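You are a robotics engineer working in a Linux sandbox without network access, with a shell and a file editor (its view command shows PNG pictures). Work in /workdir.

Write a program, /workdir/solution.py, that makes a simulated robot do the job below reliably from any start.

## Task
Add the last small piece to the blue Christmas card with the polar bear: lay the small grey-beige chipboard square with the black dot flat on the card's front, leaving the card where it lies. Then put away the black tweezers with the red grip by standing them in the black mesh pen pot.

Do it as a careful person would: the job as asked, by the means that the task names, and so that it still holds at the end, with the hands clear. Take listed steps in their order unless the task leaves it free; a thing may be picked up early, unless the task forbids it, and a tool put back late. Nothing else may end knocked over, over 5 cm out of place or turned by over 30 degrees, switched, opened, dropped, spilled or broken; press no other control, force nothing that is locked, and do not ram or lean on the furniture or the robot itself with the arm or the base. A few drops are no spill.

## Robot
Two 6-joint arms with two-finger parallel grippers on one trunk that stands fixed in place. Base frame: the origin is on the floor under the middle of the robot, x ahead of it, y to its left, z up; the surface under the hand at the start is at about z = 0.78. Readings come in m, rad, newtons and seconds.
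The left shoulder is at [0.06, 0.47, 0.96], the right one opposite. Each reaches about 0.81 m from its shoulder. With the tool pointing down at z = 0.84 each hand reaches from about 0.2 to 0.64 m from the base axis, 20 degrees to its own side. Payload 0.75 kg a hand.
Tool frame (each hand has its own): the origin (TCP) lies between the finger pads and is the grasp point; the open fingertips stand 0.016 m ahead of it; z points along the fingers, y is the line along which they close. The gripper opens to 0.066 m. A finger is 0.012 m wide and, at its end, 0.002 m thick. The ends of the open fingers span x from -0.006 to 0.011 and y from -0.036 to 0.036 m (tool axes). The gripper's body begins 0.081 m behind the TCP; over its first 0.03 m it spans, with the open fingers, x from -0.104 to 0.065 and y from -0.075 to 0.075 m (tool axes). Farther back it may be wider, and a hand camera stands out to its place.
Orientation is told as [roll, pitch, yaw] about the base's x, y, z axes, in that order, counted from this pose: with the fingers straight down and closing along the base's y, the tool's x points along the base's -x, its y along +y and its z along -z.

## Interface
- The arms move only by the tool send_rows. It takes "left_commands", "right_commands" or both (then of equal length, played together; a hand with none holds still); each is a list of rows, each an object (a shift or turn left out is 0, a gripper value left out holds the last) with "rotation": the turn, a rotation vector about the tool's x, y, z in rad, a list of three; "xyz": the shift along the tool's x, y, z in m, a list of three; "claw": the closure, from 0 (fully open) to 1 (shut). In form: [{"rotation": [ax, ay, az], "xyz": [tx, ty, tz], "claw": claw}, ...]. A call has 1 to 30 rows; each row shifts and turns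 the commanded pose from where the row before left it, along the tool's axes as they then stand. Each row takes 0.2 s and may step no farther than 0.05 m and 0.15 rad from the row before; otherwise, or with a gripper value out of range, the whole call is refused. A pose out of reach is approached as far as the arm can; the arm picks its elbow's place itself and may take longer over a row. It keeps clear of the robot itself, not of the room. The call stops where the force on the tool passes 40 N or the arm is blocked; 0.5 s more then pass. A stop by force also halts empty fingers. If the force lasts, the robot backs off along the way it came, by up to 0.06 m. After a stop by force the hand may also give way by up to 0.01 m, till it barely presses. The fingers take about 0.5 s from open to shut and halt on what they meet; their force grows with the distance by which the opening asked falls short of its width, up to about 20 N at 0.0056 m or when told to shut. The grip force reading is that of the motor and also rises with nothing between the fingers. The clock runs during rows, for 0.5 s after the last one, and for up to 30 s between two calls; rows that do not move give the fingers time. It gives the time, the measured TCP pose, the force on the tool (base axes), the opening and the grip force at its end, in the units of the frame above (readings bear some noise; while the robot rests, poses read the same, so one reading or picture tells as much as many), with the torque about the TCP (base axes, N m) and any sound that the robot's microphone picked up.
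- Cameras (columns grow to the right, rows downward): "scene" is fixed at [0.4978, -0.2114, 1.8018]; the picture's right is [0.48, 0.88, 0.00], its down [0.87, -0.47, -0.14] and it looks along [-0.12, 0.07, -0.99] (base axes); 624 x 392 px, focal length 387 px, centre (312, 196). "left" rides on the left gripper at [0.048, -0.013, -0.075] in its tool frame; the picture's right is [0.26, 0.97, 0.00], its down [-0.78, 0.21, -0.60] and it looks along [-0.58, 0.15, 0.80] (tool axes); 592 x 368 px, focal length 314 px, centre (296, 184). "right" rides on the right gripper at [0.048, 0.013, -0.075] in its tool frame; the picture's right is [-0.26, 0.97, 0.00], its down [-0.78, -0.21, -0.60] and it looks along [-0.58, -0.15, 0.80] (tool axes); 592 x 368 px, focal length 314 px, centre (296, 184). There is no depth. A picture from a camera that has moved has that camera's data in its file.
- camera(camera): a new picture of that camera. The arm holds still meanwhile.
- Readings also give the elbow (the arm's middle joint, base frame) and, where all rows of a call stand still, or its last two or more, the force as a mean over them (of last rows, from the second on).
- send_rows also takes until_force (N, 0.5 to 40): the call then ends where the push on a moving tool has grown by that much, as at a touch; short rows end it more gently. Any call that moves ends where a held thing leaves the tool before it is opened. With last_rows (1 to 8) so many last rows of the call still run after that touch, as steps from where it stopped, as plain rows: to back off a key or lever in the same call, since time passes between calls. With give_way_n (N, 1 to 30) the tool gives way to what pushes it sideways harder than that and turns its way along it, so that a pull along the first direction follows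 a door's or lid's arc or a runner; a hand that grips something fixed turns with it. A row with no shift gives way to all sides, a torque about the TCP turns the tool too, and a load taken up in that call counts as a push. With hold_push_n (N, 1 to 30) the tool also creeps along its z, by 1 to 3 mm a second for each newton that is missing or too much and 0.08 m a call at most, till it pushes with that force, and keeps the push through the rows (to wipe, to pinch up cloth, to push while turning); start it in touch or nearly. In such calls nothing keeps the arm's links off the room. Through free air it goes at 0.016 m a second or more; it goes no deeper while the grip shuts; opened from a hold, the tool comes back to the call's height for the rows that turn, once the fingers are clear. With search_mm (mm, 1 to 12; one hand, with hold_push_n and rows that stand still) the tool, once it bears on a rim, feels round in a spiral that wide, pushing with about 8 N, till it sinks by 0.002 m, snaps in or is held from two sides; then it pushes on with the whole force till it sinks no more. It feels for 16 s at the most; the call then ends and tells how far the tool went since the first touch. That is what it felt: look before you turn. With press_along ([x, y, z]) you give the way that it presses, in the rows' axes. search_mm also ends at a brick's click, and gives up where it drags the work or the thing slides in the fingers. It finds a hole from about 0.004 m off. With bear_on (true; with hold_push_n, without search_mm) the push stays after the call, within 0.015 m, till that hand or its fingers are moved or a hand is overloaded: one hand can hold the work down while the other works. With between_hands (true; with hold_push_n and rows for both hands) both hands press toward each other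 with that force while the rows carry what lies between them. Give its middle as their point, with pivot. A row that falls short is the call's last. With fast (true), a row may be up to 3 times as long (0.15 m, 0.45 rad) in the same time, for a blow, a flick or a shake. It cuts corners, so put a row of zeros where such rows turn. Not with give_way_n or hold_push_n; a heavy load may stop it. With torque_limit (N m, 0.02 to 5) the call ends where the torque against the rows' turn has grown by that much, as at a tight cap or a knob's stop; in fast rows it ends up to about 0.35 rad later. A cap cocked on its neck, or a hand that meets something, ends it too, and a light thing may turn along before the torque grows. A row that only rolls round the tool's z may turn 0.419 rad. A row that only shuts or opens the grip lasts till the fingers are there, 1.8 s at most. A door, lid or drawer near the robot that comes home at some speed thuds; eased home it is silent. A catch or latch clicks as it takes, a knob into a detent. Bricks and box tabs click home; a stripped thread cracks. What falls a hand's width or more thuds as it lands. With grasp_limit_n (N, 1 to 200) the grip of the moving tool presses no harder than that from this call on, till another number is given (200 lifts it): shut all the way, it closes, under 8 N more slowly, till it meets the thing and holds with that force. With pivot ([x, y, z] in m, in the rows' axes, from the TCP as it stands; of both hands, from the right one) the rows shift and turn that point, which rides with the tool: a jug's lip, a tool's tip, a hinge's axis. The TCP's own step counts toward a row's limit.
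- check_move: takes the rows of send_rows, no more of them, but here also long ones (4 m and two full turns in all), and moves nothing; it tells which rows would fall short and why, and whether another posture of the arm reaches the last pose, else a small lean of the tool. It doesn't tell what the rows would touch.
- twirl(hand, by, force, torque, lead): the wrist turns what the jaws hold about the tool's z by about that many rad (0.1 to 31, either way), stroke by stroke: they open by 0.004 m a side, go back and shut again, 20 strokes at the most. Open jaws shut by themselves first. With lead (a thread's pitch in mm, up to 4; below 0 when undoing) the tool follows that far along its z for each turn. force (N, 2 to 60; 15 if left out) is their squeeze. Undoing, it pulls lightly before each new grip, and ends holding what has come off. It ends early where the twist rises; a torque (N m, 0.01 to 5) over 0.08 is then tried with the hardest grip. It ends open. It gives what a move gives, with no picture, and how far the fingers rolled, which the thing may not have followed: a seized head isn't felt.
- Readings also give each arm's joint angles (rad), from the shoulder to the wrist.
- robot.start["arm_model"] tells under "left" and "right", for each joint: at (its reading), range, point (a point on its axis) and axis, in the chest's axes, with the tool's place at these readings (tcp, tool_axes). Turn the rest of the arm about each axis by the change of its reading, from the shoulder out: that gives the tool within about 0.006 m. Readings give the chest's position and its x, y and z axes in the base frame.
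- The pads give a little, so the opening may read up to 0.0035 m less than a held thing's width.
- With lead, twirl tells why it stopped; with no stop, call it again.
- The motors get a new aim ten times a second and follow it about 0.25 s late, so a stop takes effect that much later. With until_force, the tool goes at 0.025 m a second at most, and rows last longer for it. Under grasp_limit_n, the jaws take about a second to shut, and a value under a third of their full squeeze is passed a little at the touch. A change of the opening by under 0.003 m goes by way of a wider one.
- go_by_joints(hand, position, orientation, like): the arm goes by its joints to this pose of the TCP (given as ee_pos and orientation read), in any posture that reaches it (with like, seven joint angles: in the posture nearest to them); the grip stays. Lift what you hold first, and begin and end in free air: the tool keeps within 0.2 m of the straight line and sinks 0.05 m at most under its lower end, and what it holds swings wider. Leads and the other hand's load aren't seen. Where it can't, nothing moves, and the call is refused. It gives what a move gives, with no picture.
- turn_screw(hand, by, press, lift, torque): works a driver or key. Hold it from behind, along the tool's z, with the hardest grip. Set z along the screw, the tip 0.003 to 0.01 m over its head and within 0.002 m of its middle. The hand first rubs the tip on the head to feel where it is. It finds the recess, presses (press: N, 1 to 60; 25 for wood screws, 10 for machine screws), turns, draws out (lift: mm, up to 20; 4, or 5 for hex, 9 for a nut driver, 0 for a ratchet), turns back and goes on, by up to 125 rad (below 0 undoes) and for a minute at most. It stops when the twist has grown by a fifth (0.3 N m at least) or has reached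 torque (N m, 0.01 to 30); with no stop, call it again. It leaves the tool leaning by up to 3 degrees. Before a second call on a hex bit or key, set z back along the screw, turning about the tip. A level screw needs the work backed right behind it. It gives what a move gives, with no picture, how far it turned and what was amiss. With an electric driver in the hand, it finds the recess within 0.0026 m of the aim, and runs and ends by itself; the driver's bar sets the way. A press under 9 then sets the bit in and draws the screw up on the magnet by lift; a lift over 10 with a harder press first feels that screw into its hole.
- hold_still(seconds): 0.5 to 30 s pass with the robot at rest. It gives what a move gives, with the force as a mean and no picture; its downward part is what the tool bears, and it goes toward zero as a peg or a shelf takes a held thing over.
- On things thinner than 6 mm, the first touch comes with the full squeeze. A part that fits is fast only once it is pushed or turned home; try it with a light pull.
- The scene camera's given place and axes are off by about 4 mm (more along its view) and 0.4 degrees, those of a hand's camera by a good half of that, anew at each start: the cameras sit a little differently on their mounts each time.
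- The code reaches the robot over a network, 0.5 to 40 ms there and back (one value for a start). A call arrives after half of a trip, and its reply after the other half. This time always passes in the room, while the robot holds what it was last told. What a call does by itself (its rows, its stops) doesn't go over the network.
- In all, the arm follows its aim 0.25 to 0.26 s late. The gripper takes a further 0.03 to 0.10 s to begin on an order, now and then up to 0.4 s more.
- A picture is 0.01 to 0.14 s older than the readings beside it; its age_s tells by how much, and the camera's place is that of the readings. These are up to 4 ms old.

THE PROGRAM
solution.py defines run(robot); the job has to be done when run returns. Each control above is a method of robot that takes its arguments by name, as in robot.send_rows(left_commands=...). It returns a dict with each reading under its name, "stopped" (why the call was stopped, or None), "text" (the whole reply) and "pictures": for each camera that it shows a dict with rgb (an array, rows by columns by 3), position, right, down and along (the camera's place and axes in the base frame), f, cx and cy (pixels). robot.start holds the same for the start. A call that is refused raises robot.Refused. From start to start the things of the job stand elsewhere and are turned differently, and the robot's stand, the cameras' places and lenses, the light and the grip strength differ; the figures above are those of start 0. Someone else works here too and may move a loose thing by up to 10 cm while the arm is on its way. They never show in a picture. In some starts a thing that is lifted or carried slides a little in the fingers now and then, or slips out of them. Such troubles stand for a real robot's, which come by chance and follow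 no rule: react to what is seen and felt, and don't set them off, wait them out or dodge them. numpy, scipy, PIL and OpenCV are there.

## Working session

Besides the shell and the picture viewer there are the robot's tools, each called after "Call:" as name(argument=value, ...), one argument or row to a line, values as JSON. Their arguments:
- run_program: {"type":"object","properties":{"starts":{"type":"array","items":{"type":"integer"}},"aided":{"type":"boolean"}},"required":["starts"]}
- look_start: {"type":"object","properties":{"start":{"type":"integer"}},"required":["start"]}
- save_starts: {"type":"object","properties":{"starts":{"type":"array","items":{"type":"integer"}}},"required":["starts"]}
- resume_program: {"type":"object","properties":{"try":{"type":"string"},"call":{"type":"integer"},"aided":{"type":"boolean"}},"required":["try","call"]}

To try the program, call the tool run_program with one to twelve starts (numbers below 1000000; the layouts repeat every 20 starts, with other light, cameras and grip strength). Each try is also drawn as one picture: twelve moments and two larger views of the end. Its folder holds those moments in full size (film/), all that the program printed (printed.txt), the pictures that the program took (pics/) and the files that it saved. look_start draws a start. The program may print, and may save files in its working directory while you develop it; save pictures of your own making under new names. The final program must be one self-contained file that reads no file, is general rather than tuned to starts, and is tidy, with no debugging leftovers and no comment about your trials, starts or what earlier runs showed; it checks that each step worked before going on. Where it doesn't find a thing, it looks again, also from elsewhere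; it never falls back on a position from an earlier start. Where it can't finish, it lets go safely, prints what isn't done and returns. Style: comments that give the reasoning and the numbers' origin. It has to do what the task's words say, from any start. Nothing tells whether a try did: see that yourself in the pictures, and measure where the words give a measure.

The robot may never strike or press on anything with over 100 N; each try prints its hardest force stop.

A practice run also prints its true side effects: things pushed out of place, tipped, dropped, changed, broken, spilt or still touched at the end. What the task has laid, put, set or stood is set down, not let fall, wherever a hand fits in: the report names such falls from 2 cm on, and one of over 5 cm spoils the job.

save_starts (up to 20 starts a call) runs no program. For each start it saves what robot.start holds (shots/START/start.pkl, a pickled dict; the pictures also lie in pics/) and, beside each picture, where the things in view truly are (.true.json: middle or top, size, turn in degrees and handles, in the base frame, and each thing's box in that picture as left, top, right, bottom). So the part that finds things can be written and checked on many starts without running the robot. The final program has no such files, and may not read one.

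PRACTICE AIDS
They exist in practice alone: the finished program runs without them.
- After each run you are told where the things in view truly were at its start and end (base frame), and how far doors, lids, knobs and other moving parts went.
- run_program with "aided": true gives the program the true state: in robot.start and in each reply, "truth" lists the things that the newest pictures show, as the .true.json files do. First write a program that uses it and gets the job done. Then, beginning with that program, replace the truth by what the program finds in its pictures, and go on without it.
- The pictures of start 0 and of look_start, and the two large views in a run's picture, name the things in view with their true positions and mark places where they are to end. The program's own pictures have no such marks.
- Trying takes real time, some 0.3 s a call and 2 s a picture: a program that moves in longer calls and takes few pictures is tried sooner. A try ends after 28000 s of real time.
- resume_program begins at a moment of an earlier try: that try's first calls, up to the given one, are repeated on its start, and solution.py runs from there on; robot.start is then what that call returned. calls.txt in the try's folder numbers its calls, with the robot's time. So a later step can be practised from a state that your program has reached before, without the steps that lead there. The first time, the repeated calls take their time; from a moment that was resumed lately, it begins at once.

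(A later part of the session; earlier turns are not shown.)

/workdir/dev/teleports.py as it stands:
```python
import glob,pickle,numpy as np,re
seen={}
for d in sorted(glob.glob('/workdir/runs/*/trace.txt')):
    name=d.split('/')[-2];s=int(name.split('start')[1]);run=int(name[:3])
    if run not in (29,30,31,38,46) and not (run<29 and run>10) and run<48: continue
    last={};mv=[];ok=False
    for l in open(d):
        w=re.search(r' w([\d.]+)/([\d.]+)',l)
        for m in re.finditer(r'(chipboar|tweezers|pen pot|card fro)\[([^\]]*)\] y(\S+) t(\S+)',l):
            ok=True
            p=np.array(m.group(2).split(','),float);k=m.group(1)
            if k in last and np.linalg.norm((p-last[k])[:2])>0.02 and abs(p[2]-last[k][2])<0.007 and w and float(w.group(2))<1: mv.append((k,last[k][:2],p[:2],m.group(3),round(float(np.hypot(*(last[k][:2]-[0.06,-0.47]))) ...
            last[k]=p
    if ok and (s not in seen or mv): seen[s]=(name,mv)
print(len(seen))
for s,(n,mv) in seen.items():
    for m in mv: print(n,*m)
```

```bash
cd /workdir; cat src/d_job.py
```

```text
# ---------------------------------------------------------------- choosing poses

# How a thing is taken: at what spots, in the order of trying (how far ahead of its middle, and with
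# what opening), how far above the surface, with what squeezes one after the other (N), and the
# widths that tell that it is held. The views are where the hand looks from, from the grasp pose in
# tool axes: far enough apart to level it by.
Grasp = namedtuple("Grasp", "name finder spots height forces widths views")
# 7 mm to spare on each side of the board, and a squeeze light enough not to buckle it.
# It is 33 mm across at the least and 49 mm from corner to corner.
SQUARE = Grasp("the square", find_square, [[0, 0.05], [0.008, 0.046], [-0.008, 0.046], [0, 0.046]],
               0.0, [10], (0.029, 0.052), np.array([[0.03, 0, -0.10], [0, 0, -0.055]]))
# The tweezers lie among other things: the fingers open only 5 mm wider a side than the handle,
# pass over bits of paper as they shut, slowly at first, and keep farther back while wide open.
# The handle is 15 mm wide at the pad and narrows both ways; on edge it is half that.
TWEEZERS = Grasp("the tweezers", find_tweezers,
                 [[0, 0.025], [0.009, 0.0219], [0.014, 0.0188], [0.022, 0.0188], [-0.02, 0.0188], [0, 0.025]],
                 0.0007, [4, 8], (0.004, 0.0175), np.array([[0.04, 0, -0.13], [0.025, 0, -0.075]]))
# The handle's thin end rolls over in the grip: good to pull the tweezers by, but not to carry them.
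TAIL = [-0.042, 0.02]
# Where and how far leaning (degrees) the fingers may stand at the tweezers, and at what extra cost.
STANCES = [(spot, pitch, cost) for spot, cost in ((TWEEZERS.spots[0], 0.0), (TAIL, 0.45))
           for pitch in (42, 34, 26, 18, 10)]
# This reaches 13 mm farther, with the camera too low to judge distances; at 60 it meets the table.
FARTHEST_STANCE = (TAIL, 50, 1.1)
# The fixed camera may be 2 cm off, so what seems just out of reach is still worth a look from here.
LOOKING_STANCE = ([-0.09, 0.02], 42, 10.0)

HOVER = UP * 0.013                      # of the fingertips: just over whatever lies flat on the table
CARRY_HEIGHT = 0.018                    # of the square: over the card's bow, yet hardly a fall
HALFWAY = UP * 0.032                    # from the tweezers' stand to where the fingertips are over the rim
OVER_POT = UP * (POT_HEIGHT + 0.015)    # and to where the points clear the rim by 25 mm
TURNS = np.arange(0, 360, 15) * DEG
ASKEW = np.abs(wrapped(TURNS, 90 * DEG))


def touching(place, axes, opening=0.0):
    """The TCP's position when the fingertips stand on a level surface, either side of this place."""
    corners = np.array([TIP_NEAR, TIP_FAR]) @ axes.T
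    # An upright finger stands on its whole end, a leaning one on its lower corner.
    weights = np.exp(-corners[:, 2] / 0.003)
    # The finger's outer side stands out 2 mm beyond its inner face, and is as much wider.
    lowest = corners[:, 2].min() - abs(axes[2, 1]) * opening / 2 - 0.002 * np.abs(axes[2, :2]).sum()
    return place - np.r_[weights @ corners[:, :2] / weights.sum(), lowest]


def backed_off(position, axes):
    """The place back along the fingers from which the hand is clear of everything on the table."""
    return position + axes[:, 2] * max(0.0, SAFE_Z - position[2]) / axes[2, 2]


def approach(grasp, position, axes):
    """From a grasp pose: the places that the hand looks from, and the one that it comes down from."""
    views = grasp.views @ axes.T
    return np.vstack([views, backed_off(position + views[0], axes) - position])


def hand_points(position, axes, opening):
    """Points on the fingers' edges and on the front of the gripper's body, whose size is given."""
    body = np.mgrid[-0.104:0.065:8j, -0.075:0.075:7j, -0.081:-0.081:1j].reshape(3, -1).T
    back = np.linspace(0, 0.1, 26)[:, None]
    # The fingers' far side, which the camera cannot see, is taken to flare like the near one.
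    edges = np.vstack([TIP_NEAR + back * EDGE_NEAR, TIP_FAR + back * [EDGE_FAR[0], *EDGE_NEAR[1:]]])
    return position + np.vstack([body] + [on_finger(edges, side, opening) for side in (-1, 1)]) @ axes.T


def clearance(points, pot):
    """The gap between the pot's wall and the nearest of these points."""
    if pot is None:
        return np.inf
    gaps = [abs(level_distance(points, pot.place) - POT_RADIUS), points[:, 2] - pot.place[2] - POT_HEIGHT]
    return np.hypot(*np.maximum(gaps, 0)).min()


def strain(arm, position, axes, offsets, pot=None):
    """The cost of a pose: it grows as the elbow straightens and the wrist rolls.

    It is infinite if the pose, or one at these offsets from it, is out of reach or near the pot.
    The last 2 cm of reach (the elbow under 0.72) and the last degrees at either end of the wrist's
    bend cost much, since the errors of the readings may use them up.
    """
    for place in position + np.vstack([heading(arm.bearing(position)) * arm.spare_reach, offsets]):
        if not arm.reaches(place, axes) or clearance(hand_points(place, axes, FULL_OPENING), pot) < 0.01:
            return np.inf
    joints = arm.joints_for(position, axes)
    stretch = np.maximum([0.9, 0.72] - joints[ELBOW], 0) @ [0.6, 2.0]
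    cramp = 8 * max(*[13 * DEG, 7 * DEG] - np.abs(arm.model.limits[WRIST] - joints[WRIST]), 0)
    return stretch + cramp + 0.15 * abs(joints[3]) + 0.1 * joints[5] ** 2


def opening_for(spot, skew):
    """Set askew to a thing's sides, a fingertip (2 cm long at the thing's top) needs more room."""
    return min(spot[1] + 0.02 * abs(np.tan(wrapped(skew, 90 * DEG))), FULL_OPENING - 0.004)


def stand_at(spot, thing, axes):
    """The TCP's position with the fingertips on the surface, either side of a spot on a thing."""
    skew = wrapped(hand_yaw(axes) - thing.yaw, 90 * DEG)
    return touching(thing.place + spot[0] * heading(hand_yaw(axes) - skew), axes, opening_for(spot, skew))


def easiest_yaw(arm, thing, pitch, pot, costs=ASKEW):
    """The cost and the hand's yaw for holding the square here, given each turn's own cost."""
    def cost(turn):
        axes = hand_axes(thing.yaw + turn, pitch)
        position = touching(thing.place, axes)
        # A stretched arm cannot carry the square on a level.
        stretched = arm.joints_for(position, axes)[ELBOW] < STRETCHED + 0.06
        return 0.6 * stretched + strain(arm, position, axes, approach(SQUARE, position, axes), pot)
    return min((own + cost(turn), thing.yaw + turn) for turn, own in zip(TURNS, costs))


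def relief(card, points):
    """How high the card stands above the table at these points."""
    local = ((points - card.place) @ rotation(UP * card.yaw))[..., None, :2]
    return (np.all(np.abs(local - CARD_LAYERS[:, :2]) < CARD_LAYERS[:, 2:4], -1) * CARD_LAYERS[:, 4]).max(-1)


def footprints(square, yaw):
    """Where the right and the left fingertip may stand beside the square, for this yaw of the hand."""
    # A fingertip is 12 mm wide, and comes down within 3 mm of its aim.
    tip = np.mgrid[-0.008:0.008:7j, -0.003:0.004:4j, 0:1].reshape(3, -1).T
    opening = opening_for(SQUARE.spots[0], yaw - square.yaw)
    return on_thing(Thing(square.place, yaw), [on_finger(tip, side, opening) for side in (-1, 1)])


def grip_costs(scene, square, card, missed):
    """The cost of gripping the square at each turn from its sides, given the yaws that have missed it.

    A fingertip that stands on something higher than the square does would pass over the 2 mm thick
    board. Rather than that, the square is taken askew, even by two corners.
    """
    def cost(yaw):
        tips = footprints(square, yaw)
        heights = relief(card, tips)
        above = np.maximum(card.place[2] + heights - square.place[2], 0)
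        # Grain and shadows alone can make up a fifth.
        foreign = max(((heights == 0) & ~is_wood(scene.at(tips))).mean(1).max() - 0.2, 0)
        return (700 * np.sqrt((above ** 2).mean(1).max()) + 200 * np.ptp(heights.mean(1)) + 4 * foreign
                + 2 * np.sum(np.cos(yaw - np.array(missed)) ** 8))
    return 2 * ASKEW + [cost(square.yaw + turn) for turn in TURNS]


def roll_for(square, card, yaw):
    """The hand's roll with which both fingertips reach the card's layers, or the table beside it."""
    right, left = np.median(relief(card, footprints(square, yaw)), axis=1)
    return (left - right) / opening_for(SQUARE.spots[0], yaw - square.yaw)


def plan_square(arms, square, costs, goal, pot):
    """The arm, yaw and pitch for taking the square so that it can be laid at the goal; or None.

    The hand may lean to reach farther, by the same angle at both ends so that the square stays flat.
    """
    best, plan = np.inf, None
    for pitch, arm in product(np.array([0, 10, 20, 28, 35]) * DEG, arms):
        cost, yaw = easiest_yaw(arm, square, pitch, pot, costs)
        if pitch + cost < best:
            cost += pitch + easiest_yaw(arm, goal, pitch, pot)[0]
            if cost < best:
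                best, plan = cost, (arm, yaw, pitch)
    return plan


def goal_on(card):
    return Thing(on_thing(card, LAY_PLACE + UP * CARD_TOP), card.yaw)


def handover_place(scene):
    """A patch of bare wood midway between the arms, where one can lay the square for the other."""
    points, tones = scene.plan(TABLE_Z, 0.004, (0.38, 0.0), 0.14)
    room = cv2.distanceTransform(np.pad(np.uint8(is_wood(tones)), 1), cv2.DIST_L2, 3)[1:-1, 1:-1] * 0.004
    if room.max() < 0.04:
        raise Setback("no arm reaches both the square and the card")
    return Thing(points[peak((room >= 0.04) - np.abs(points[..., 1]))], 0.0)


def plan_tweezers(arms, ways, pot, last_resort):
    """The arm, the way round, the spot and the hand's axes for the tweezers; rather the first way.

    The more the fingers lean along the tweezers, the less the hand has to swing to stand them up.
    To reach far and to keep off what lies beyond, the hand also rolls and yaws outward. The roll
    is small, or the outer finger would pass over the 9 mm high handle; the yaw just turns the
    tweezers as the grip shuts.
    """
    options = []
    rolls, skews = np.arange(-16, 17, 4) * DEG, np.arange(-44, 45, 4) * DEG
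    for arm, way, (spot, pitch, extra) in product(arms, ways, [*STANCES, last_resort]):
        outward = np.sin(arm.bearing(way.place) - way.yaw)
        extra += (way is not ways[0]) + 5 * level_distance(pot.place, arm.shoulder) - 2 * pitch * DEG
        for roll, skew in product(rolls, skews):
            cost = 10 * (skew - 5 * DEG * outward) ** 2 + 15 * (roll - 10 * DEG * outward) ** 2
            options.append((cost + extra, arm, way, spot, (way.yaw + skew, pitch * DEG, roll)))
    best, plan = np.inf, None
    for cost, arm, way, spot, turns in sorted(options, key=lambda option: option[0]):
        if cost >= best:
            break
        axes = hand_axes(*turns)
        position = stand_at(spot, way, axes)
        cost += strain(arm, position, axes, approach(TWEEZERS, position, axes), pot)
        if cost < best:
            best, plan = cost, (arm, way, spot, axes)
    if plan is None:
        raise Setback("no hand can get at the tweezers")
    return plan


def way_in(arm, pot):
    """From the tweezers' stand: where they have their full height, still 3 cm short of the rim."""
    return OVER_POT + 0.08 * heading(direction(arm.pose[0] - pot.place))


def plan_standing(arm, ends, pot):
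    """The hand's axes for standing the tweezers in the pot, whose two ends are given in tool axes.

    They lean away from the hand, toward the side of the rim that they will rest on. The flaring
    fingers go as deep as they fit with 4 mm to spare, about 3 cm, which brings the points to 1 cm
    from the pot's floor. Gives too, from the pot's foot, the hand's place then and where it looks from.
    """
    tail, points = ends
    along = (points - tail) / np.linalg.norm(points - tail)
    axes = Rotation.align_vectors(hand_axes(0.0, 22 * DEG).T[[2, 1]], [along, [0, 1, 0]], [1000, 1])[0]
    axes = axes.as_matrix()
    # The tweezers' back, which faces the rim, is 4 mm from their middle line.
    back = np.linspace(tail, points, 25) @ axes.T - [0.004, 0, 0]
    parts = pot.place + np.vstack([hand_points(0, axes, 0.021), back])
    spots = np.mgrid[-0.02:0.021:0.001, 0:1, 0.005:0.042:0.002].reshape(3, -1).T + UP * POT_FLOOR
    inside = max(spots - axes @ points,
                 key=lambda offset: min(clearance(parts + offset, pot), 0.004) - 0.02 * offset[2])
    # The rim shows on all sides of the fingertips when the TCP covers the middle of its far half.
    sight = axes @ (arm.mount * [1, 0, 1])
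    lookout = [POT_RADIUS / 2, 0, POT_HEIGHT] + sight * (inside[2] + OVER_POT[2] - POT_HEIGHT) / sight[2]
    # The pot may prove to stand this much higher and farther off.
    margin = 0.01 * UP + 0.02 * heading(arm.bearing(pot.place))

    def cost(turn):
        # The hand rather stays on the side of the pot that it comes from.
        detour = abs(wrapped(hand_yaw(turn @ axes) - direction(arm.wrist - pot.place)))
        passed = margin + np.array([way_in(arm, pot), turn @ (lookout - inside), OVER_POT])
        return 0.3 * detour + strain(arm, pot.place + turn @ inside, turn @ axes, passed)

    turn = min(rotation(TURNS[:, None] * UP), key=cost)
    if cost(turn) == np.inf:
        raise Setback("the pot is out of reach")
    return turn @ axes, turn @ inside, turn @ lookout


# ---------------------------------------------------------------- taking hold

def found_again(grasp, view, thing, within):
    seen = grasp.finder(view, thing)
    if seen is None or level_distance(seen.place, thing.place) > within:
        raise Setback(f"the hand does not see {grasp.name} at the same place as before")
    return seen


def close_in(arm, grasp, thing, axes):
    """Come up to a thing, and level the hand by two views on the way. Gives the thing's place then."""
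    far, near = touching(grasp.views @ axes.T, axes, grasp.spots[0][1])
    arm.move(backed_off(thing.place + far, axes), axes, within=0.02)
    arm.move(thing.place + far, axes)
    first = arm.look()
    # In these slanting views a tilt of 6 degrees shifts a thing by 4 cm.
    thing = found_again(grasp, first, thing, 0.06)
    arm.move(thing.place + near, axes)
    second = arm.look()
    place = found_again(grasp, second, thing, 0.02).place
    levelled = arm.level(first, second, (thing.place, place))
    thing = thing._replace(place=levelled.on_level(second.project(place), place[2]))
    return found_again(grasp, levelled, thing, 0.02)


def straddle(arm, grasp, thing, axes, spot, doubt):
    """Stand the fingertips either side of a spot on a thing.

    Gives the thing's place then, and whether they have got down to the surface: if they stop short
    of it by more than the doubt about its height, a finger has met something that lies alongside.
    """
    def in_place(lengthwise, crosswise):
        miss = (arm.pose[0] - stand_at(spot, thing, axes)) @ rotation(UP * hand_yaw(axes))
        return abs(miss[0]) < lengthwise and abs(miss[1]) < crosswise
< truncated lines 283-350 >
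....camera(camera="scene")["pictures"]["scene"], self.wood)

    def find(self, finder, name, scene):
        """Find a thing in the fixed camera's picture, or else look round with each hand."""
        thing = finder(scene) or finder(self.scene())
        for arm in self.arms:
            for inward in (20 * DEG, 55 * DEG):
                if thing is None:
                    yaw = -inward * np.sign(arm.shoulder[1])
                    arm.move(arm.shoulder + heading(yaw) * 0.36 + UP * 0.05, hand_axes(yaw), within=0.02)
                    thing = finder(arm.look())
            self.park(arm)
        if thing is None:
            raise Setback(f"no camera shows {name}")
        return thing

    # ---- handling

    def park(self, arm):
        """Rest the hand where it hides none of the work."""
        rest = arm.shoulder + [0.19, 0.05 * np.sign(arm.shoulder[1]), 0.14]
        back_off(arm)
        arm.forget_level()
        if np.linalg.norm(arm.pose[0] - rest) > 0.03:
            arm.move(rest, hand_axes(0.0), within=0.02)

    def take(self, arm, grasp, thing, axes):
        """Grip a thing that the hand has come up to. Gives where it lies between the fingers."""
        widest = grasp.widths[1]
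        for failures, spot in enumerate(grasp.spots):
            # The pictures mostly give the height to 4 mm; each spot that fails speaks against them.
            thing, is_down = straddle(arm, grasp, thing, axes, spot, 0.0045 + 0.0015 * failures)
            if is_down:
                arm.lift_off(grasp.height)
                self.taken_from[arm] = arm.read_pose
                for force in grasp.forces:
                    arm.grip(force)
                if arm.opening < widest:
                    check_held(arm, grasp)
                    return Thing(thing.place, hand_yaw(axes))
                # Something else is between the fingers too; without it they will shut clearly farther.
                widest = np.clip(arm.opening - 0.007, 0.7 * grasp.widths[1], widest)
                arm.set_opening(arm.opening + 0.005)
                del self.taken_from[arm]
            arm.shift(HOVER, speed=0.05)
        raise Setback(f"something lies too close beside {grasp.name}")

    def carry(self, arm, position, axes, speed=0.12):
        """Take what the hand holds straight to a pose, or over the pot if that is in the way."""
        start, start_axes = arm.pose
        turn = rotation_vector(axes @ start_axes.T)
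        way = [(start + (position - start) * share, rotation(turn * share) @ start_axes)
               for share in np.linspace(0, 1, 25)]
        if min(clearance(hand_points(*pose, arm.opening), self.pot) for pose in way) < 0.01:
            for point, point_axes in (way[0], way[-1]):
                arm.move(backed_off(point, point_axes), point_axes, speed, within=0.02)
        arm.move(position, axes, speed)

    def set_down(self, arm, position, axes):
        """Feel for the surface, ease off so that the opening fingers drag nothing, and let go."""
        arm.move(position + UP * 0.007, axes, speed=0.05)
        arm.touch_down(position, axes, 0.0025)
        arm.shift(UP * 0.001, speed=0.02)
        arm.set_opening(arm.opening + 0.009)
        del self.taken_from[arm]
        arm.shift(UP * 0.015, speed=0.05)

    def clear_hands(self):
        """Put back whatever a hand still holds, and park both arms with open fingers."""
        for arm in self.arms:
            if arm in self.taken_from and arm.grip(*SQUARE.forces) > TWEEZERS.widths[0]:
                position, axes = self.taken_from[arm]
                arm.forget_level()
                if self.pot and level_distance(arm.pose[0], self.pot.place) < POT_RADIUS:
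                    arm.move(np.r_[arm.pose[0][:2], SAFE_Z + 0.05], arm.pose[1], within=0.02)
                if arm.pose[0][2] > position[2] + 2 * CARRY_HEIGHT:
                    arm.move(backed_off(position, axes), axes, within=0.02)
                self.carry(arm, position + UP * CARRY_HEIGHT, axes)
                self.set_down(arm, position, axes)
            self.taken_from.pop(arm, None)
            if arm.opening < 0.016:
                # Nearly shut fingers may have a thing hooked between them: straight up frees it.
                arm.set_opening(0.02)
                arm.shift(UP * 0.003, speed=0.03)
                arm.set_opening(0.032)
                arm.shift(UP * 0.025, speed=0.03)
            self.park(arm)
            if arm.opening < 0.06:
                arm.set_opening(FULL_OPENING)

    # ---- the two steps

    def pick_square(self, scene, card):
        """Take the square by two edges and lift it.

        Gives the arm, the hand's pitch, and where the square has to change hands, if it has to.
        """
        square = self.find(find_square, SQUARE.name, scene)
        # After a slip the square may lie on the card, and then as much higher.
        under = card.place[2] + relief(card, square.place + circle(12) * 0.012).mean()
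        square.place[2] = max(square.place[2], under)
        costs = grip_costs(scene, square, card, self.missed)
        plan, handover = plan_square(self.arms, square, costs, goal_on(card), self.pot), None
        if plan is None:
            handover = handover_place(scene)
            plan = plan_square(self.arms, square, costs, handover, self.pot)
        if plan is None:
            raise Setback("the square is out of reach")
        arm, yaw, pitch = plan
        missed, self.missed = self.missed, [*self.missed, yaw]
        seen = close_in(arm, SQUARE, square, hand_axes(yaw, pitch))
        # The hand's camera tells the square's turn far better; the hand keeps near its plan.
        square = Thing(square.place, seen.yaw)
        costs = grip_costs(scene, square, card, missed) + np.abs(wrapped(seen.yaw + TURNS - yaw))
        yaw = self.missed[-1] = easiest_yaw(arm, seen, pitch, self.pot, costs)[1]
        self.take(arm, SQUARE, seen, hand_axes(yaw, pitch, roll_for(square, card, yaw)))
        self.missed.clear()
        arm.shift(UP * (CARRY_HEIGHT + CARD_TOP), speed=0.05)
        return arm, pitch, handover

    def carry_square(self, arm, pitch, goal):
        """Hold the square level over a goal. Gives the hand's axes there."""
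        check_held(arm, SQUARE)
        axes = hand_axes(easiest_yaw(arm, goal, pitch, self.pot)[1], pitch)
        self.carry(arm, touching(goal.place, axes) + UP * CARRY_HEIGHT, axes)
        check_held(arm, SQUARE)
        return axes

    def place_square(self):
        """Lay the square on the card beside the bow, and see that it lies there."""
        scene = self.scene()
        card = self.find(find_card, "the card", scene)
        self.pot = find_pot(scene)
        arm, pitch, handover = self.pick_square(scene, card)
        if handover:
            axes = self.carry_square(arm, pitch, handover)
            self.set_down(arm, touching(handover.place, axes), axes)
            raise Setback("the square has to change hands")
        for _ in range(4):
            axes = self.carry_square(arm, pitch, goal_on(card))
            view = arm.look()
            before, card = card, find_card(view, card)
            if card is None:
                raise Setback("the card is no longer under the hand")
            goal = goal_on(card)
            # If the card has been moved, the hand looks again from over its new place.
            if level_distance(goal.place, goal_on(before).place) < 0.015:
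                break
        else:
            raise Setback("the card shows at another place each time")
        # The square may have slid off the middle of the fingertips.
        tips = Thing(arm.pose[0] - touching(0, arm.pose[1]), 0.0)
        slide = (find_square(view, tips) or tips).place - tips.place
        self.set_down(arm, touching(goal.place - slide, axes), axes)
        arm.set_opening(FULL_OPENING)
        arm.move(touching(goal.place, axes) + axes @ SQUARE.views[0], axes)
        view = arm.look()
        square, card = find_square(view, goal), find_card(view, card)
        # Within 15 mm of its place, the square is wholly on the card however it is turned.
        if not (square and card and level_distance(square.place, goal_on(card).place) < 0.015):
            raise Setback("the square does not lie at its place on the card")

    def pull_nearer(self, arm, tweezers, axes):
        """Pull the tweezers back by their tail till the pad lies where the tail did.

        From far out they also come 2 cm inward, to keep the flaring fingers off what lies beyond.
        """
        position = stand_at(TAIL, tweezers, axes)
        arm.set_opening(opening_for(TAIL, hand_yaw(axes) - tweezers.yaw))
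        arm.move(position + HOVER, axes, speed=0.08)
        arm.touch_down(position, axes, 0.003)
        self.taken_from[arm] = arm.read_pose
        # Their weight has a long lever here, hence the double squeeze. The tail is thinner than the
        # pads give, so the opening cannot tell whether it is held: the next look at the table does.
        arm.grip(2 * max(TWEEZERS.forces))
        inward = -0.02 * heading(arm.bearing(position)) * (arm.joints[ELBOW] < STRETCHED)
        self.set_down(arm, position + TAIL[0] * heading(tweezers.yaw) + inward, axes)

    def draw_out(self, arm, yaw):
        """Lift the tweezers, which lay at this yaw, out from between the things on either side.

        Swinging the hand upright about its wrist takes them back along their own line and tips
        them up. The wrist rises by the 9 cm that their points would sink in that swing.
        """
        arm.shift(UP * CARRY_HEIGHT, speed=0.08, within=0.02)
        check_held(arm, TWEEZERS)
        position, axes = arm.pose
        shares = np.linspace(0, 1, 16)[:, None]
        swings = rotation(shares * heading(yaw + np.pi / 2) * 42 * DEG)
        wrists = arm.wrist + shares * (UP * 0.09 - heading(arm.bearing(arm.wrist)) * 0.003)
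        way = wrists + swings @ (position - arm.wrist)
        path = np.array(list(map(arm.joints_for, way, swings @ axes)))
        # The gripper's body stands out 0.13 m from the TCP, and must not swing low by the pot.
        if level_distance(way, self.pot.place).min() > 0.18 and arm.model.allows(path[1:]):
            arm.follow(arm.model.in_turns(path))
        else:
            back_off(arm, speed=0.12)
        arm.forget_level()

    def sight_pot(self, arm):
        """Look for the pot from the hand. Gives how far off its last place it shows; infinity if nowhere."""
        seen, before = find_rim(arm.look(), self.pot), self.pot
        self.pot = seen or before
        return level_distance(seen.place, before.place) if seen else np.inf

    def enter_pot(self, arm, ends):
        """Sight the pot from above, dip the tweezers in halfway, and sight it again from there.

        Gives the plan for standing them in it where it is now.
        """
        for _ in range(5):
            axes, inside, lookout = plan_standing(arm, ends, self.pot)
            arm.move(self.pot.place + lookout, axes, within=0.015,
                     via=self.pot.place + inside + way_in(arm, self.pot))
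            shift = self.sight_pot(arm)
            if shift < SAME_PLACE:
                check_held(arm, TWEEZERS)
                low = self.pot.place + inside
                arm.move(low + HALFWAY, axes, speed=0.12, within=0.01, via=low + OVER_POT)
                if self.sight_pot(arm) < SAME_PLACE:
                    return axes, inside
                arm.move(low + OVER_POT, axes, within=0.015)
            elif shift == np.inf:
                self.park(arm)
                self.pot = self.find(find_pot, "the pot", self.scene())
        raise Setback("the hand does not see the pot")

    def leave_in_pot(self, arm, axes, inside):
        """Lower the tweezers onto the pot's floor, let go of them, and see that they stay there."""
        del self.taken_from[arm]
        low = self.pot.place + inside
        arm.move(low, axes, speed=0.07, within=0.012)
        arm.set_opening(arm.opening + 0.007)
        arm.move(low + OVER_POT, axes, speed=0.06, within=0.02)
        arm.set_opening(FULL_OPENING)
        # The pad faces ahead. Edge on it hardly shows; then the hand looks again from the side.
        for aside in (0.0, 0.05 * np.sign((arm.shoulder - low) @ axes[:, 1])):
            arm.move(low + OVER_POT + 0.03 * heading(hand_yaw(axes)) + aside * axes[:, 1], axes, within=0.02)
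            view = arm.look()
            if shows_in_pot(view, find_rim(view, self.pot) or self.pot):
                return
        raise Setback("the hand does not see the tweezers in the pot")

    def stow_tweezers(self):
        """Take the tweezers by their pad, swing them upright and stand them in the pot."""
        scene = self.scene()
        self.pot = self.find(find_pot, "the pot", scene)
        if is_stowed(scene, self.pot):
            return
        if square_has_left(scene):
            self.place_square()
            raise Setback("the square had left its place and is laid anew")
        tweezers = self.find(find_tweezers, TWEEZERS.name, scene)
        turned = Thing(on_thing(tweezers, [2 * PAD[0], 0, 0]), tweezers.yaw + np.pi, tweezers.on_edge)
        arm, tweezers, _, axes = plan_tweezers(self.arms, [tweezers, turned], self.pot, LOOKING_STANCE)
        tweezers = close_in(arm, TWEEZERS, tweezers, axes)
        _, _, spot, axes = plan_tweezers([arm], [tweezers], self.pot, FARTHEST_STANCE)
        if spot is TAIL:
            self.pull_nearer(arm, tweezers, axes)
            raise Setback("the tweezers had to be pulled nearer first")
        held = self.take(arm, TWEEZERS, tweezers, axes)
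        position, axes = arm.pose
        ends = (on_thing(held, ENDS) - position) @ axes
        self.draw_out(arm, tweezers.yaw)
        self.leave_in_pot(arm, *self.enter_pot(arm, ends))

    def attempt(self, step):
        """Try a step until it works, each time from a new look at the table. Tells whether it did."""
        for _ in range(ATTEMPTS):
            try:
                step()
                return True
            except (Setback, self.robot.Refused) as why:
                print("Setback:", why)
            finally:
                self.tidy_up()
        return False

    def tidy_up(self):
        """Clear the hands; a slip on the way ends a move, and the clearing then goes on from there."""
        for _ in range(ATTEMPTS):
            with suppress(Setback, self.robot.Refused):
                return self.clear_hands()


def run(robot):
    job = Job(robot)
    job.tidy_up()
    if not job.attempt(job.place_square):
        print("Not done: the square is not on the card, and the tweezers are not put away.")
        return
    if not job.attempt(job.stow_tweezers):
        print("Not done: the tweezers are not seen in the pot.")
    if square_has_left(job.scene()) and not job.attempt(job.place_square):
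        print("Not done: the square has left its place on the card.")
```

```bash
cd /workdir; cat dev/tr.sh; sh dev/tr.sh 080_start247 | cut -c1-170 | grep -n -i -E "pot|rim|Setback" | head -30; echo; sh dev/tr.sh 080_start243 | cut -c1-190 | grep -n -i -E "pot|rim|Setback|40 N" | head -60
```

```text
grep -v "find_pot\|shows_in\|find_square\|find_card\|0.2499\|0.93  \]\|look\| grip " /workdir/runs/$1/trace.txt | sed -e 's/deg \[[^]]*\]//' -e 's/F \[[^]]*\]//' | cut -c1-150
1:chipboar[0.41, 0.149, 0.781] y-99.0 t0 tweezers[0.688, -0.139, 0.791] y-99.0 t2 pen pot[0.324, -0.271, 0.829] y-122.0 t0 card fro[0.413, -0.053, 0.782
13:Setback: stopped in row 17 (left hand): the held thing left the tool; the commanded pose is now the measured one
62:Setback: stopped in row 19 (right hand): the held thing left the tool; the commanded pose is now the measured one
87:    find_rim None
89:    find_rim [ 312. -325.  780.] y0.0
91:    find_rim [ 312. -326.  780.] y0.0
97:    find_rim [ 312. -325.  780.] y0.0

1:chipboar[0.383, 0.049, 0.781] y-1.0 t0 tweezers[0.688, -0.189, 0.791] y-99.0 t2 pen pot[0.321, -0.287, 0.829] y-111.0 t0 card fro[0.388, -0.069, 0.782
12:Setback: the fingers are 0 mm apart and do not hold the square
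30:Setback: stopped in row 9 (left hand): the held thing left the tool; the commanded pose is now the measured one
78:Setback: the fingers are 0 mm apart and do not hold the tweezers
110:Setback: stopped in row 2 (right hand): the force on the tool passed its limit at 40 N (the readings are from after the stop); the commanded pose is n
144:Setback: stopped in row 12 (right hand): the held thing left the tool; the commanded pose is now the measured one
173:Setback: stopped in row 4 (right hand): the held thing left the tool; the commanded pose is now the measured one
203:Setback: stopped in row 4 (right hand): the held thing left the tool; the commanded pose is now the measured one
234:    find_rim [ 322. -285.  780.] y0.0
236:    find_rim [ 321. -287.  780.] y0.0
237:#314(1) t523.2 r move to [ 0.3129 -0.2886  0.8668] err [-2.8  0.2 -2.7]   w14.5/8.0  tweezers[0.295, -0.292, 0.851] y-173.0 t58 pen pot[0.312, -0.288,
238:#315(1) t524.3 r set_opening  w20.3/0.0  tweezers[0.309, -0.285, 0.83] y-162.0 t85 pen pot[0.313, -0.29, 0.829] y-110.0 t0
239:#316(1) t527.6 r move to [ 0.3129 -0.2886  0.9798] err [-1.2 -1.8 -4.6]   w21.6/0.1  tweezers[0.309, -0.285, 0.83] y-163.0 t85 pen pot[0.314, -0.29, 0
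242:    find_rim [ 314. -288.  780.] y0.0
```

View /workdir/runs/080_start243/film.png

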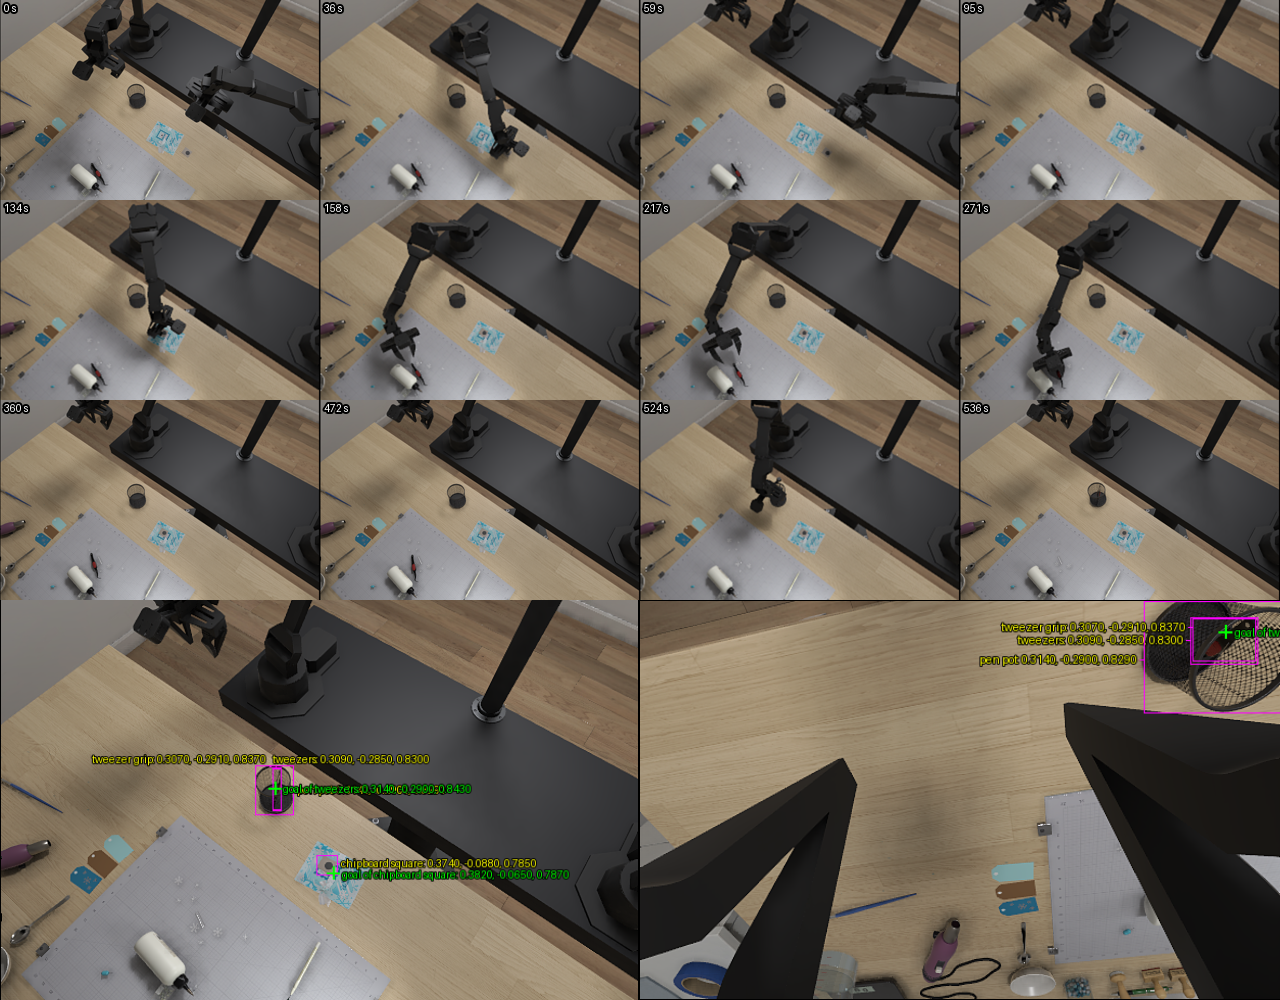

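```bash
cd /workdir; sh dev/tr.sh 080_start243 | sed -n '1,14p;55,146p' | cut -c1-150
```

```text
chipboar[0.383, 0.049, 0.781] y-1.0 t0 tweezers[0.688, -0.189, 0.791] y-99.0 t2 pen pot[0.321, -0.287, 0.829] y-111.0 t0 card fro[0.388, -0.069, 0.782
#2(2) t7.8 l move to [0.2502 0.5202 1.1001] err [-1.8  0.3 -0.5]   w66.0/0.1  
#3(1) t11.1 r move to [ 0.25   -0.5198  1.1001] err [ 0.4 -1.1  0.8]   w66.0/0.1  
#6(1) t21.0 r move to [ 0.3798 -0.013   0.8826] err [ 0.3  1.  -0.3]   w66.0/0.1  
#8(1) t22.6 r move to [0.3845 0.0364 0.8505] err [ 1.  -2.1 -1.3]   w66.0/0.1  
#9(0) t22.6 r level twist [-1.1 -1.3  3.6] rise -2.5 w66.0/0.1  
#10(1) t24.7 r set_opening  w49.9/0.0  
#13(3) t28.6 r move to [0.383  0.0506 0.8119] err [-0.5 -0.2 -0. ]   w49.9/0.1  
#16(2) t31.5 r touch_down to [0.3832 0.0505 0.7989] err [-1.8  1.  -0.6]   w49.9/0.2  
#18(1) t35.5 r set_opening  w0.0/6.4  
#19(1) t36.4 r set_opening  w0.0/6.0  
Setback: the fingers are 0 mm apart and do not hold the square
#20(1) t37.4 r set_opening  w0.0/6.3  
#21(1) t38.5 r set_opening  w19.9/0.1  
#82(1) t134.4 r move to [ 0.3738 -0.088   0.8167] err [1.  0.3 1.6]   w41.4/0.1  
#83(1) t135.5 r set_opening  w66.0/0.0  
#84(1) t137.0 r move to [ 0.3773 -0.1303  0.896 ] err [-1.7 -0.4  0.7]   w66.0/0.1  
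#87(1) t142.6 r move to [ 0.25   -0.5198  1.1001] err [0.5 1.2 0.6]   w66.0/0.1  
    find_tweezers [ 687.4 -196.2  786. ] y76.0
    find_tweezers [ 687.4 -196.2  786. ] y76.0
#90(1) t151.8 r move to [ 0.6307 -0.3041  0.8764] err [ 0.8 -0.8  3. ]   w66.0/0.1  
    find_tweezers [ 693.1 -194.8  786. ] y74.0
#92(1) t153.5 r move to [ 0.6584 -0.2598  0.8458] err [ 2.  -1.1  0.9]   w66.0/0.0  
    find_tweezers [ 691.9 -193.   786. ] y74.0
#93(0) t153.5 r level twist [-1.5 -1.6  3.6] rise 0.7 w66.0/0.0  
    find_tweezers [ 688.6 -193.2  786. ] y78.0
#94(1) t158.4 r set_opening  w32.9/0.6  
#98(4) t169.8 r move to [ 0.6848 -0.1967  0.8204] err [ 2.1 -0.6  2. ]   w28.3/0.1  
    find_tweezers [ 689.  -193.5  786. ] y78.0
#101(2) t173.4 r move to [ 0.6852 -0.197   0.8204] err [-0.3 -0.7  0.6]   w28.3/0.1  
    find_tweezers [ 688.8 -193.3  786. ] y76.0
#104(2) t176.6 r touch_down to [ 0.6849 -0.1967  0.8074] err [ 2.1 -0.7  1.5]   w28.3/0.1  
    find_tweezers [ 687.3 -196.6  786. ] y76.0
#110(1) t181.5 r set_opening  w14.7/3.1  tweezers[0.693, -0.191, 0.79] y-104.0 t0
#111(1) t182.5 r set_opening  w14.7/2.9  
#112(1) t183.4 r set_opening  w14.4/8.7  
#113(1) t185.4 r move to [ 0.6898 -0.1951  0.8299] err [0.9 1.1 1.1]   w0.0/7.6  tweezers[0.687, -0.183, 0.791] y-103.0 t1
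Setback: the fingers are 0 mm apart and do not hold the tweezers
#114(1) t186.1 r set_opening  w0.0/25.6 ! 
#115(1) t187.0 r set_opening  w0.0/25.4  
#116(1) t188.2 r set_opening  w19.9/0.1  
#118(2) t192.4 r move to [ 0.6919 -0.1944  0.8348] err [-0.4 -1.  -3.1]   w19.9/0.0  
#119(1) t193.6 r set_opening  w31.9/0.1  
#120(1) t195.7 r move to [ 0.6918 -0.1952  0.8566] err [-1.4  0.  -2.8]   w31.9/0.0  
#122(1) t204.0 r move to [ 0.25   -0.5198  1.1001] err [-2.8  0.6 -2.8]   w31.9/0.0  
#123(1) t205.3 r set_opening  w66.0/0.1  
    find_tweezers [ 686.3 -190.3  786. ] y72.0
    find_tweezers [ 686.3 -190.3  786. ] y72.0
#126(1) t215.1 r move to [ 0.6296 -0.2982  0.8764] err [-0.4 -0.5  1.6]   w66.0/0.0  
    find_tweezers [ 692.4 -188.2  786. ] y70.0
#128(1) t216.8 r move to [ 0.6577 -0.2533  0.8458] err [-0.5  0.1 -0.1]   w66.0/0.0  
    find_tweezers [ 690.3 -187.5  786. ] y70.0
#129(0) t216.8 r level twist [-1.6 -1.6  3.6] rise 1.3 w66.0/0.0  
    find_tweezers [ 687.7 -186.4  786. ] y74.0
#130(1) t221.6 r set_opening  w29.8/0.0  
#131(1) t225.9 r move to [ 0.6836 -0.1896  0.8204] err [-0.  -0.4 -0.4]   w28.1/0.1  
    find_tweezers [ 688.9 -186.3  786. ] y72.0
#134(2) t230.8 r touch_down to [ 0.6849 -0.1895  0.8074] err [1.4 2.4 5.2]   w28.1/0.1  
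#135(1) t232.4 r move to [ 0.6863 -0.1871  0.8256] err [-0.9  1.3 -3.4]   w28.1/0.0  
#136(1) t233.3 r set_opening  w25.0/0.0  
#137(1) t235.8 r move to [ 0.6873 -0.1809  0.8202] err [ 0.1 -0.3 -0.5]   w25.0/0.1  
    find_tweezers [ 688.6 -187.2  786. ] y72.0
#140(2) t239.0 r touch_down to [ 0.687  -0.1818  0.8072] err [0.2 0.7 2. ]   w25.0/0.1  
    find_tweezers [ 686.8 -190.2  786. ] y86.0
#143(1) t241.9 r set_opening  w13.3/3.8  tweezers[0.688, -0.185, 0.791] y-111.0 t6
#144(1) t242.8 r set_opening  w13.3/3.6  
#145(1) t243.7 r set_opening  w13.0/8.8  
#146(1) t245.2 r move to [ 0.6879 -0.1807  0.8261] err [2.2 1.5 1.5]   w13.0/9.5  tweezers[0.69, -0.183, 0.811] y-111.0 t6
#148(1) t249.9 r move to [ 0.3252 -0.2879  0.9795] err [ 325.9  -12.6 -103.4]   w13.0/9.2 ! tweezers[0.65, -0.315, 0.867] y-110.0 t43
Setback: stopped in row 2 (right hand): the force on the tool passed its limit at 40 N (the readings are from after the stop); the commanded pose is n
#149(1) t250.9 r set_opening  w13.0/8.6  tweezers[0.65, -0.315, 0.868] y-111.0 t43
#152(2) t263.3 r move to [ 0.6874 -0.1799  0.8272] err [ 1.7 -1.4 -1.6]   w13.0/8.9  tweezers[0.689, -0.186, 0.808] y-113.0 t7
#155(3) t269.1 r move to [ 0.6874 -0.1799  0.8162] err [ 2.1 -1.  -2.2]   w12.9/7.7  tweezers[0.689, -0.185, 0.797] y-113.0 t6
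#158(3) t274.5 r touch_down to [ 0.6874 -0.1799  0.8092] err [ 4.  -0.3  2.9]   w12.7/8.0  tweezers[0.691, -0.185, 0.795] y-113.0 t7
#160(2) t278.8 r move to [ 0.6914 -0.1802  0.8131] err [ 0.5  0.7 -2.9]   w12.7/8.2  tweezers[0.692, -0.184, 0.793] y-113.0 t7
#161(1) t279.9 r set_opening  w21.7/0.1  tweezers[0.692, -0.184, 0.79] y-114.0 t0
#162(1) t281.6 r move to [ 0.6933 -0.1791  0.8261] err [ 0.2 -0.9 -2.3]   w21.7/0.1  
#164(1) t290.3 r move to [ 0.25   -0.5198  1.1001] err [-4.4  2.8 -6.8]   w21.7/0.0  
#165(1) t291.6 r set_opening  w66.0/0.0  
    find_tweezers [ 690.6 -190.9  786. ] y60.0
    find_tweezers [ 690.6 -190.9  786. ] y60.0
#168(1) t301.2 r move to [ 0.6127 -0.2846  0.8764] err [ 1.7 -1.   0.6]   w66.0/0.0  
    find_tweezers [ 696.2 -190.6  786. ] y58.0
#170(1) t303.0 r move to [ 0.6487 -0.247   0.8458] err [-0.5  1.4  1.1]   w66.0/0.1  
    find_tweezers [ 694.3 -189.9  786. ] y58.0
#171(0) t303.0 r level twist [-2.6 -1.   3.4] rise 2.4 w66.0/0.1  
    find_tweezers [ 692.5 -188.7  786. ] y62.0
#172(1) t307.6 r set_opening  w27.1/0.1  
#175(3) t316.0 r move to [ 0.688  -0.1913  0.8203] err [-0.4  0.4 -0.7]   w27.1/0.0  
    find_tweezers [ 695.7 -185.2  786. ] y62.0
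#179(3) t322.3 r move to [ 0.6912 -0.1878  0.8203] err [ 0.1  0.3 -0.2]   w27.1/0.0  
    find_tweezers [ 695.4 -186.2  786. ] y62.0
#182(2) t325.7 r touch_down to [ 0.6909 -0.1888  0.8073] err [ 2.5 -0.3  3.2]   w27.1/0.0  
    find_tweezers [ 690.4 -191.4  786. ] y72.0
#184(1) t328.0 r move to [ 0.6859 -0.194   0.8203] err [ 0.8 -0.1 -1.6]   w27.1/0.0  
    find_tweezers [ 689.9 -191.6  786. ] y62.0
#187(2) t331.3 r touch_down to [ 0.6854 -0.1942  0.8073] err [ 1.9 -1.  -0.1]   w27.4/1.2  
    find_tweezers [ 689.8 -191.6  786. ] y60.0
#191(1) t334.7 r set_opening  w15.1/3.8  tweezers[0.696, -0.186, 0.791] y-116.0 t3
#192(1) t335.6 r set_opening  w15.1/3.6  
#193(1) t336.5 r set_opening  w14.7/8.6  tweezers[0.696, -0.186, 0.791] y-116.0 t5
#194(1) t337.4 r set_opening  w14.7/8.4  
#195(1) t338.8 r move to [ 0.689  -0.1947  0.8269] err [-1.1  0.7  2.8]   w14.7/8.9  tweezers[0.695, -0.185, 0.811] y-116.0 t4
Setback: stopped in row 12 (right hand): the held thing left the tool; the commanded pose is now the measured one
#197(1) t342.6 r set_opening  w0.8/0.1  tweezers[0.672, -0.227, 0.791] y-115.0 t2
#198(1) t343.7 r set_opening  w19.8/0.1  
```

```bash
cd /workdir; sed -n 280,352p src/d_job.py; sh dev/tr.sh 080_start247 | sed -n '84,90p'; python3 dev/teleports.py 080 2>&1 | tail
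```

```text
    def in_place(lengthwise, crosswise):
        miss = (arm.pose[0] - stand_at(spot, thing, axes)) @ rotation(UP * hand_yaw(axes))
        return abs(miss[0]) < lengthwise and abs(miss[1]) < crosswise

    def seen_anew():
        return thing._replace(place=found_again(grasp, arm.look(), thing, 0.022).place)

    arm.set_opening(opening_for(spot, hand_yaw(axes) - thing.yaw))
    for _ in range(3):
        for _ in range(3):
            arm.move(stand_at(spot, thing, axes) + HOVER, axes, speed=0.08, within=0.002)
            thing = seen_anew()
            if in_place(0.003, 0.0015):
                break
        early = arm.touch_down(stand_at(spot, thing, axes), axes, 0.003)
        if early > doubt:
            return thing, False
        # The touch tells the hand's height better than the pictures did, and so the thing's place.
        arm.rise -= early
        with suppress(Setback):     # the fingers may hide it by now
            thing = seen_anew()
        if in_place(0.0065, 0.0035):
            break
    return thing, True


def back_off(arm, **options):
    """Draw the hand back along its fingers, as nearly as its joints allow, till it is clear of the table."""
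    position, axes = arm.pose
    if position[2] < SAFE_Z - 0.01:
        arm.move(*arm.within_reach(backed_off(position, axes), axes), within=0.02, **options)


def check_held(arm, grasp):
    if not grasp.widths[0] < arm.opening < grasp.widths[1]:
        raise Setback(f"the fingers are {arm.opening * 1000:.0f} mm apart and do not hold {grasp.name}")


# ---------------------------------------------------------------- the job

ATTEMPTS = 10   # at each step: enough for several slips and a moved thing


def square_has_left(scene):
    """Whether the square shows so far from the card's middle that it may hang over an edge."""
    square, card = find_square(scene), find_card(scene)
    return bool(square and card and level_distance(square.place, card.place) > min(CARD_HALF - SQUARE_HALF))


def is_stowed(scene, pot):
    """Whether the tweezers show in the pot and not beside it: a colour fringe can pass for their pad."""
    lying = find_tweezers(scene)
    # Standing in the pot, they can look as if they lay up to 2 cm outside its foot.
    return shows_in_pot(scene, pot) and not (lying and level_distance(lying.place, pot.place) > 0.06)


class Job:
    """The two steps, with what they share: the arms, the fixed camera and the pot's last place."""

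    def __init__(self, robot):
        self.robot = robot
        self.arms = [Arm(robot, "left"), Arm(robot, "right")]
        self.wood = wood_tone(robot.start["pictures"]["scene"])
        self.pot = None
        self.missed = []        # the hand's yaws at which it has failed to take the square where it lies
        self.taken_from = {}    # for an arm that has gripped something: its read pose there

    # ---- finding

    def scene(self):
        return View(self.robot.camera(camera="scene")["pictures"]["scene"], self.wood)

    def find(self, finder, name, scene):
#112(1) t194.7 r set_opening  w13.6/5.8  tweezers[0.484, -0.277, 0.795] y170.0 t168
#113(1) t196.3 r move to [ 0.489  -0.2778  0.819 ] err [-1.   0.4 -4. ]   w13.6/6.1  tweezers[0.483, -0.276, 0.809] y170.0 t169
#115(1) t203.7 r move to [ 0.3607 -0.2902  0.988 ] err [-2.2  0.   2. ]   w13.3/5.3  tweezers[0.348, -0.285, 0.993] y149.0 t123
    find_rim None
#119(1) t215.1 r move to [ 0.3029 -0.3588  0.988 ] err [-1.6  0.7 -1.8]   w11.9/5.5  tweezers[0.305, -0.342, 0.993] y75.0 t131
    find_rim [ 312. -325.  780.] y0.0
#121(1) t220.4 r move to [ 0.318  -0.3145  0.907 ] err [-1.6  0.6  0.1]   w11.9/5.8  tweezers[0.32, -0.298, 0.914] y75.0 t130
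067_start214 tweezers [ 0.688 -0.189] [ 0.706 -0.114] -93.0 0.688 0.738
068_start220 tweezers [ 0.688 -0.189] [ 0.692 -0.091] -96.0 0.688 0.737
076_start227 tweezers [ 0.691 -0.14 ] [ 0.671 -0.132] -114.0 0.712 0.698
076_start232 tweezers [ 0.688 -0.189] [ 0.703 -0.122] -93.0 0.688 0.731
076_start232 tweezers [ 0.704 -0.12 ] [ 0.708 -0.099] -92.0 0.733 0.747
076_start232 tweezers [ 0.39  -0.394] [ 0.419 -0.376] -162.0 0.339 0.371
077_start233 chipboar [0.371 0.071] [ 0.355 -0.022] 153.0 0.624 0.536
076_start236 tweezers [ 0.688 -0.139] [ 0.691 -0.067] -96.0 0.71 0.749
080_start241 tweezers [ 0.688 -0.189] [ 0.692 -0.119] -96.0 0.688 0.723
080_start247 pen pot [ 0.324 -0.271] [ 0.311 -0.323] -120.0 0.331 0.291
```

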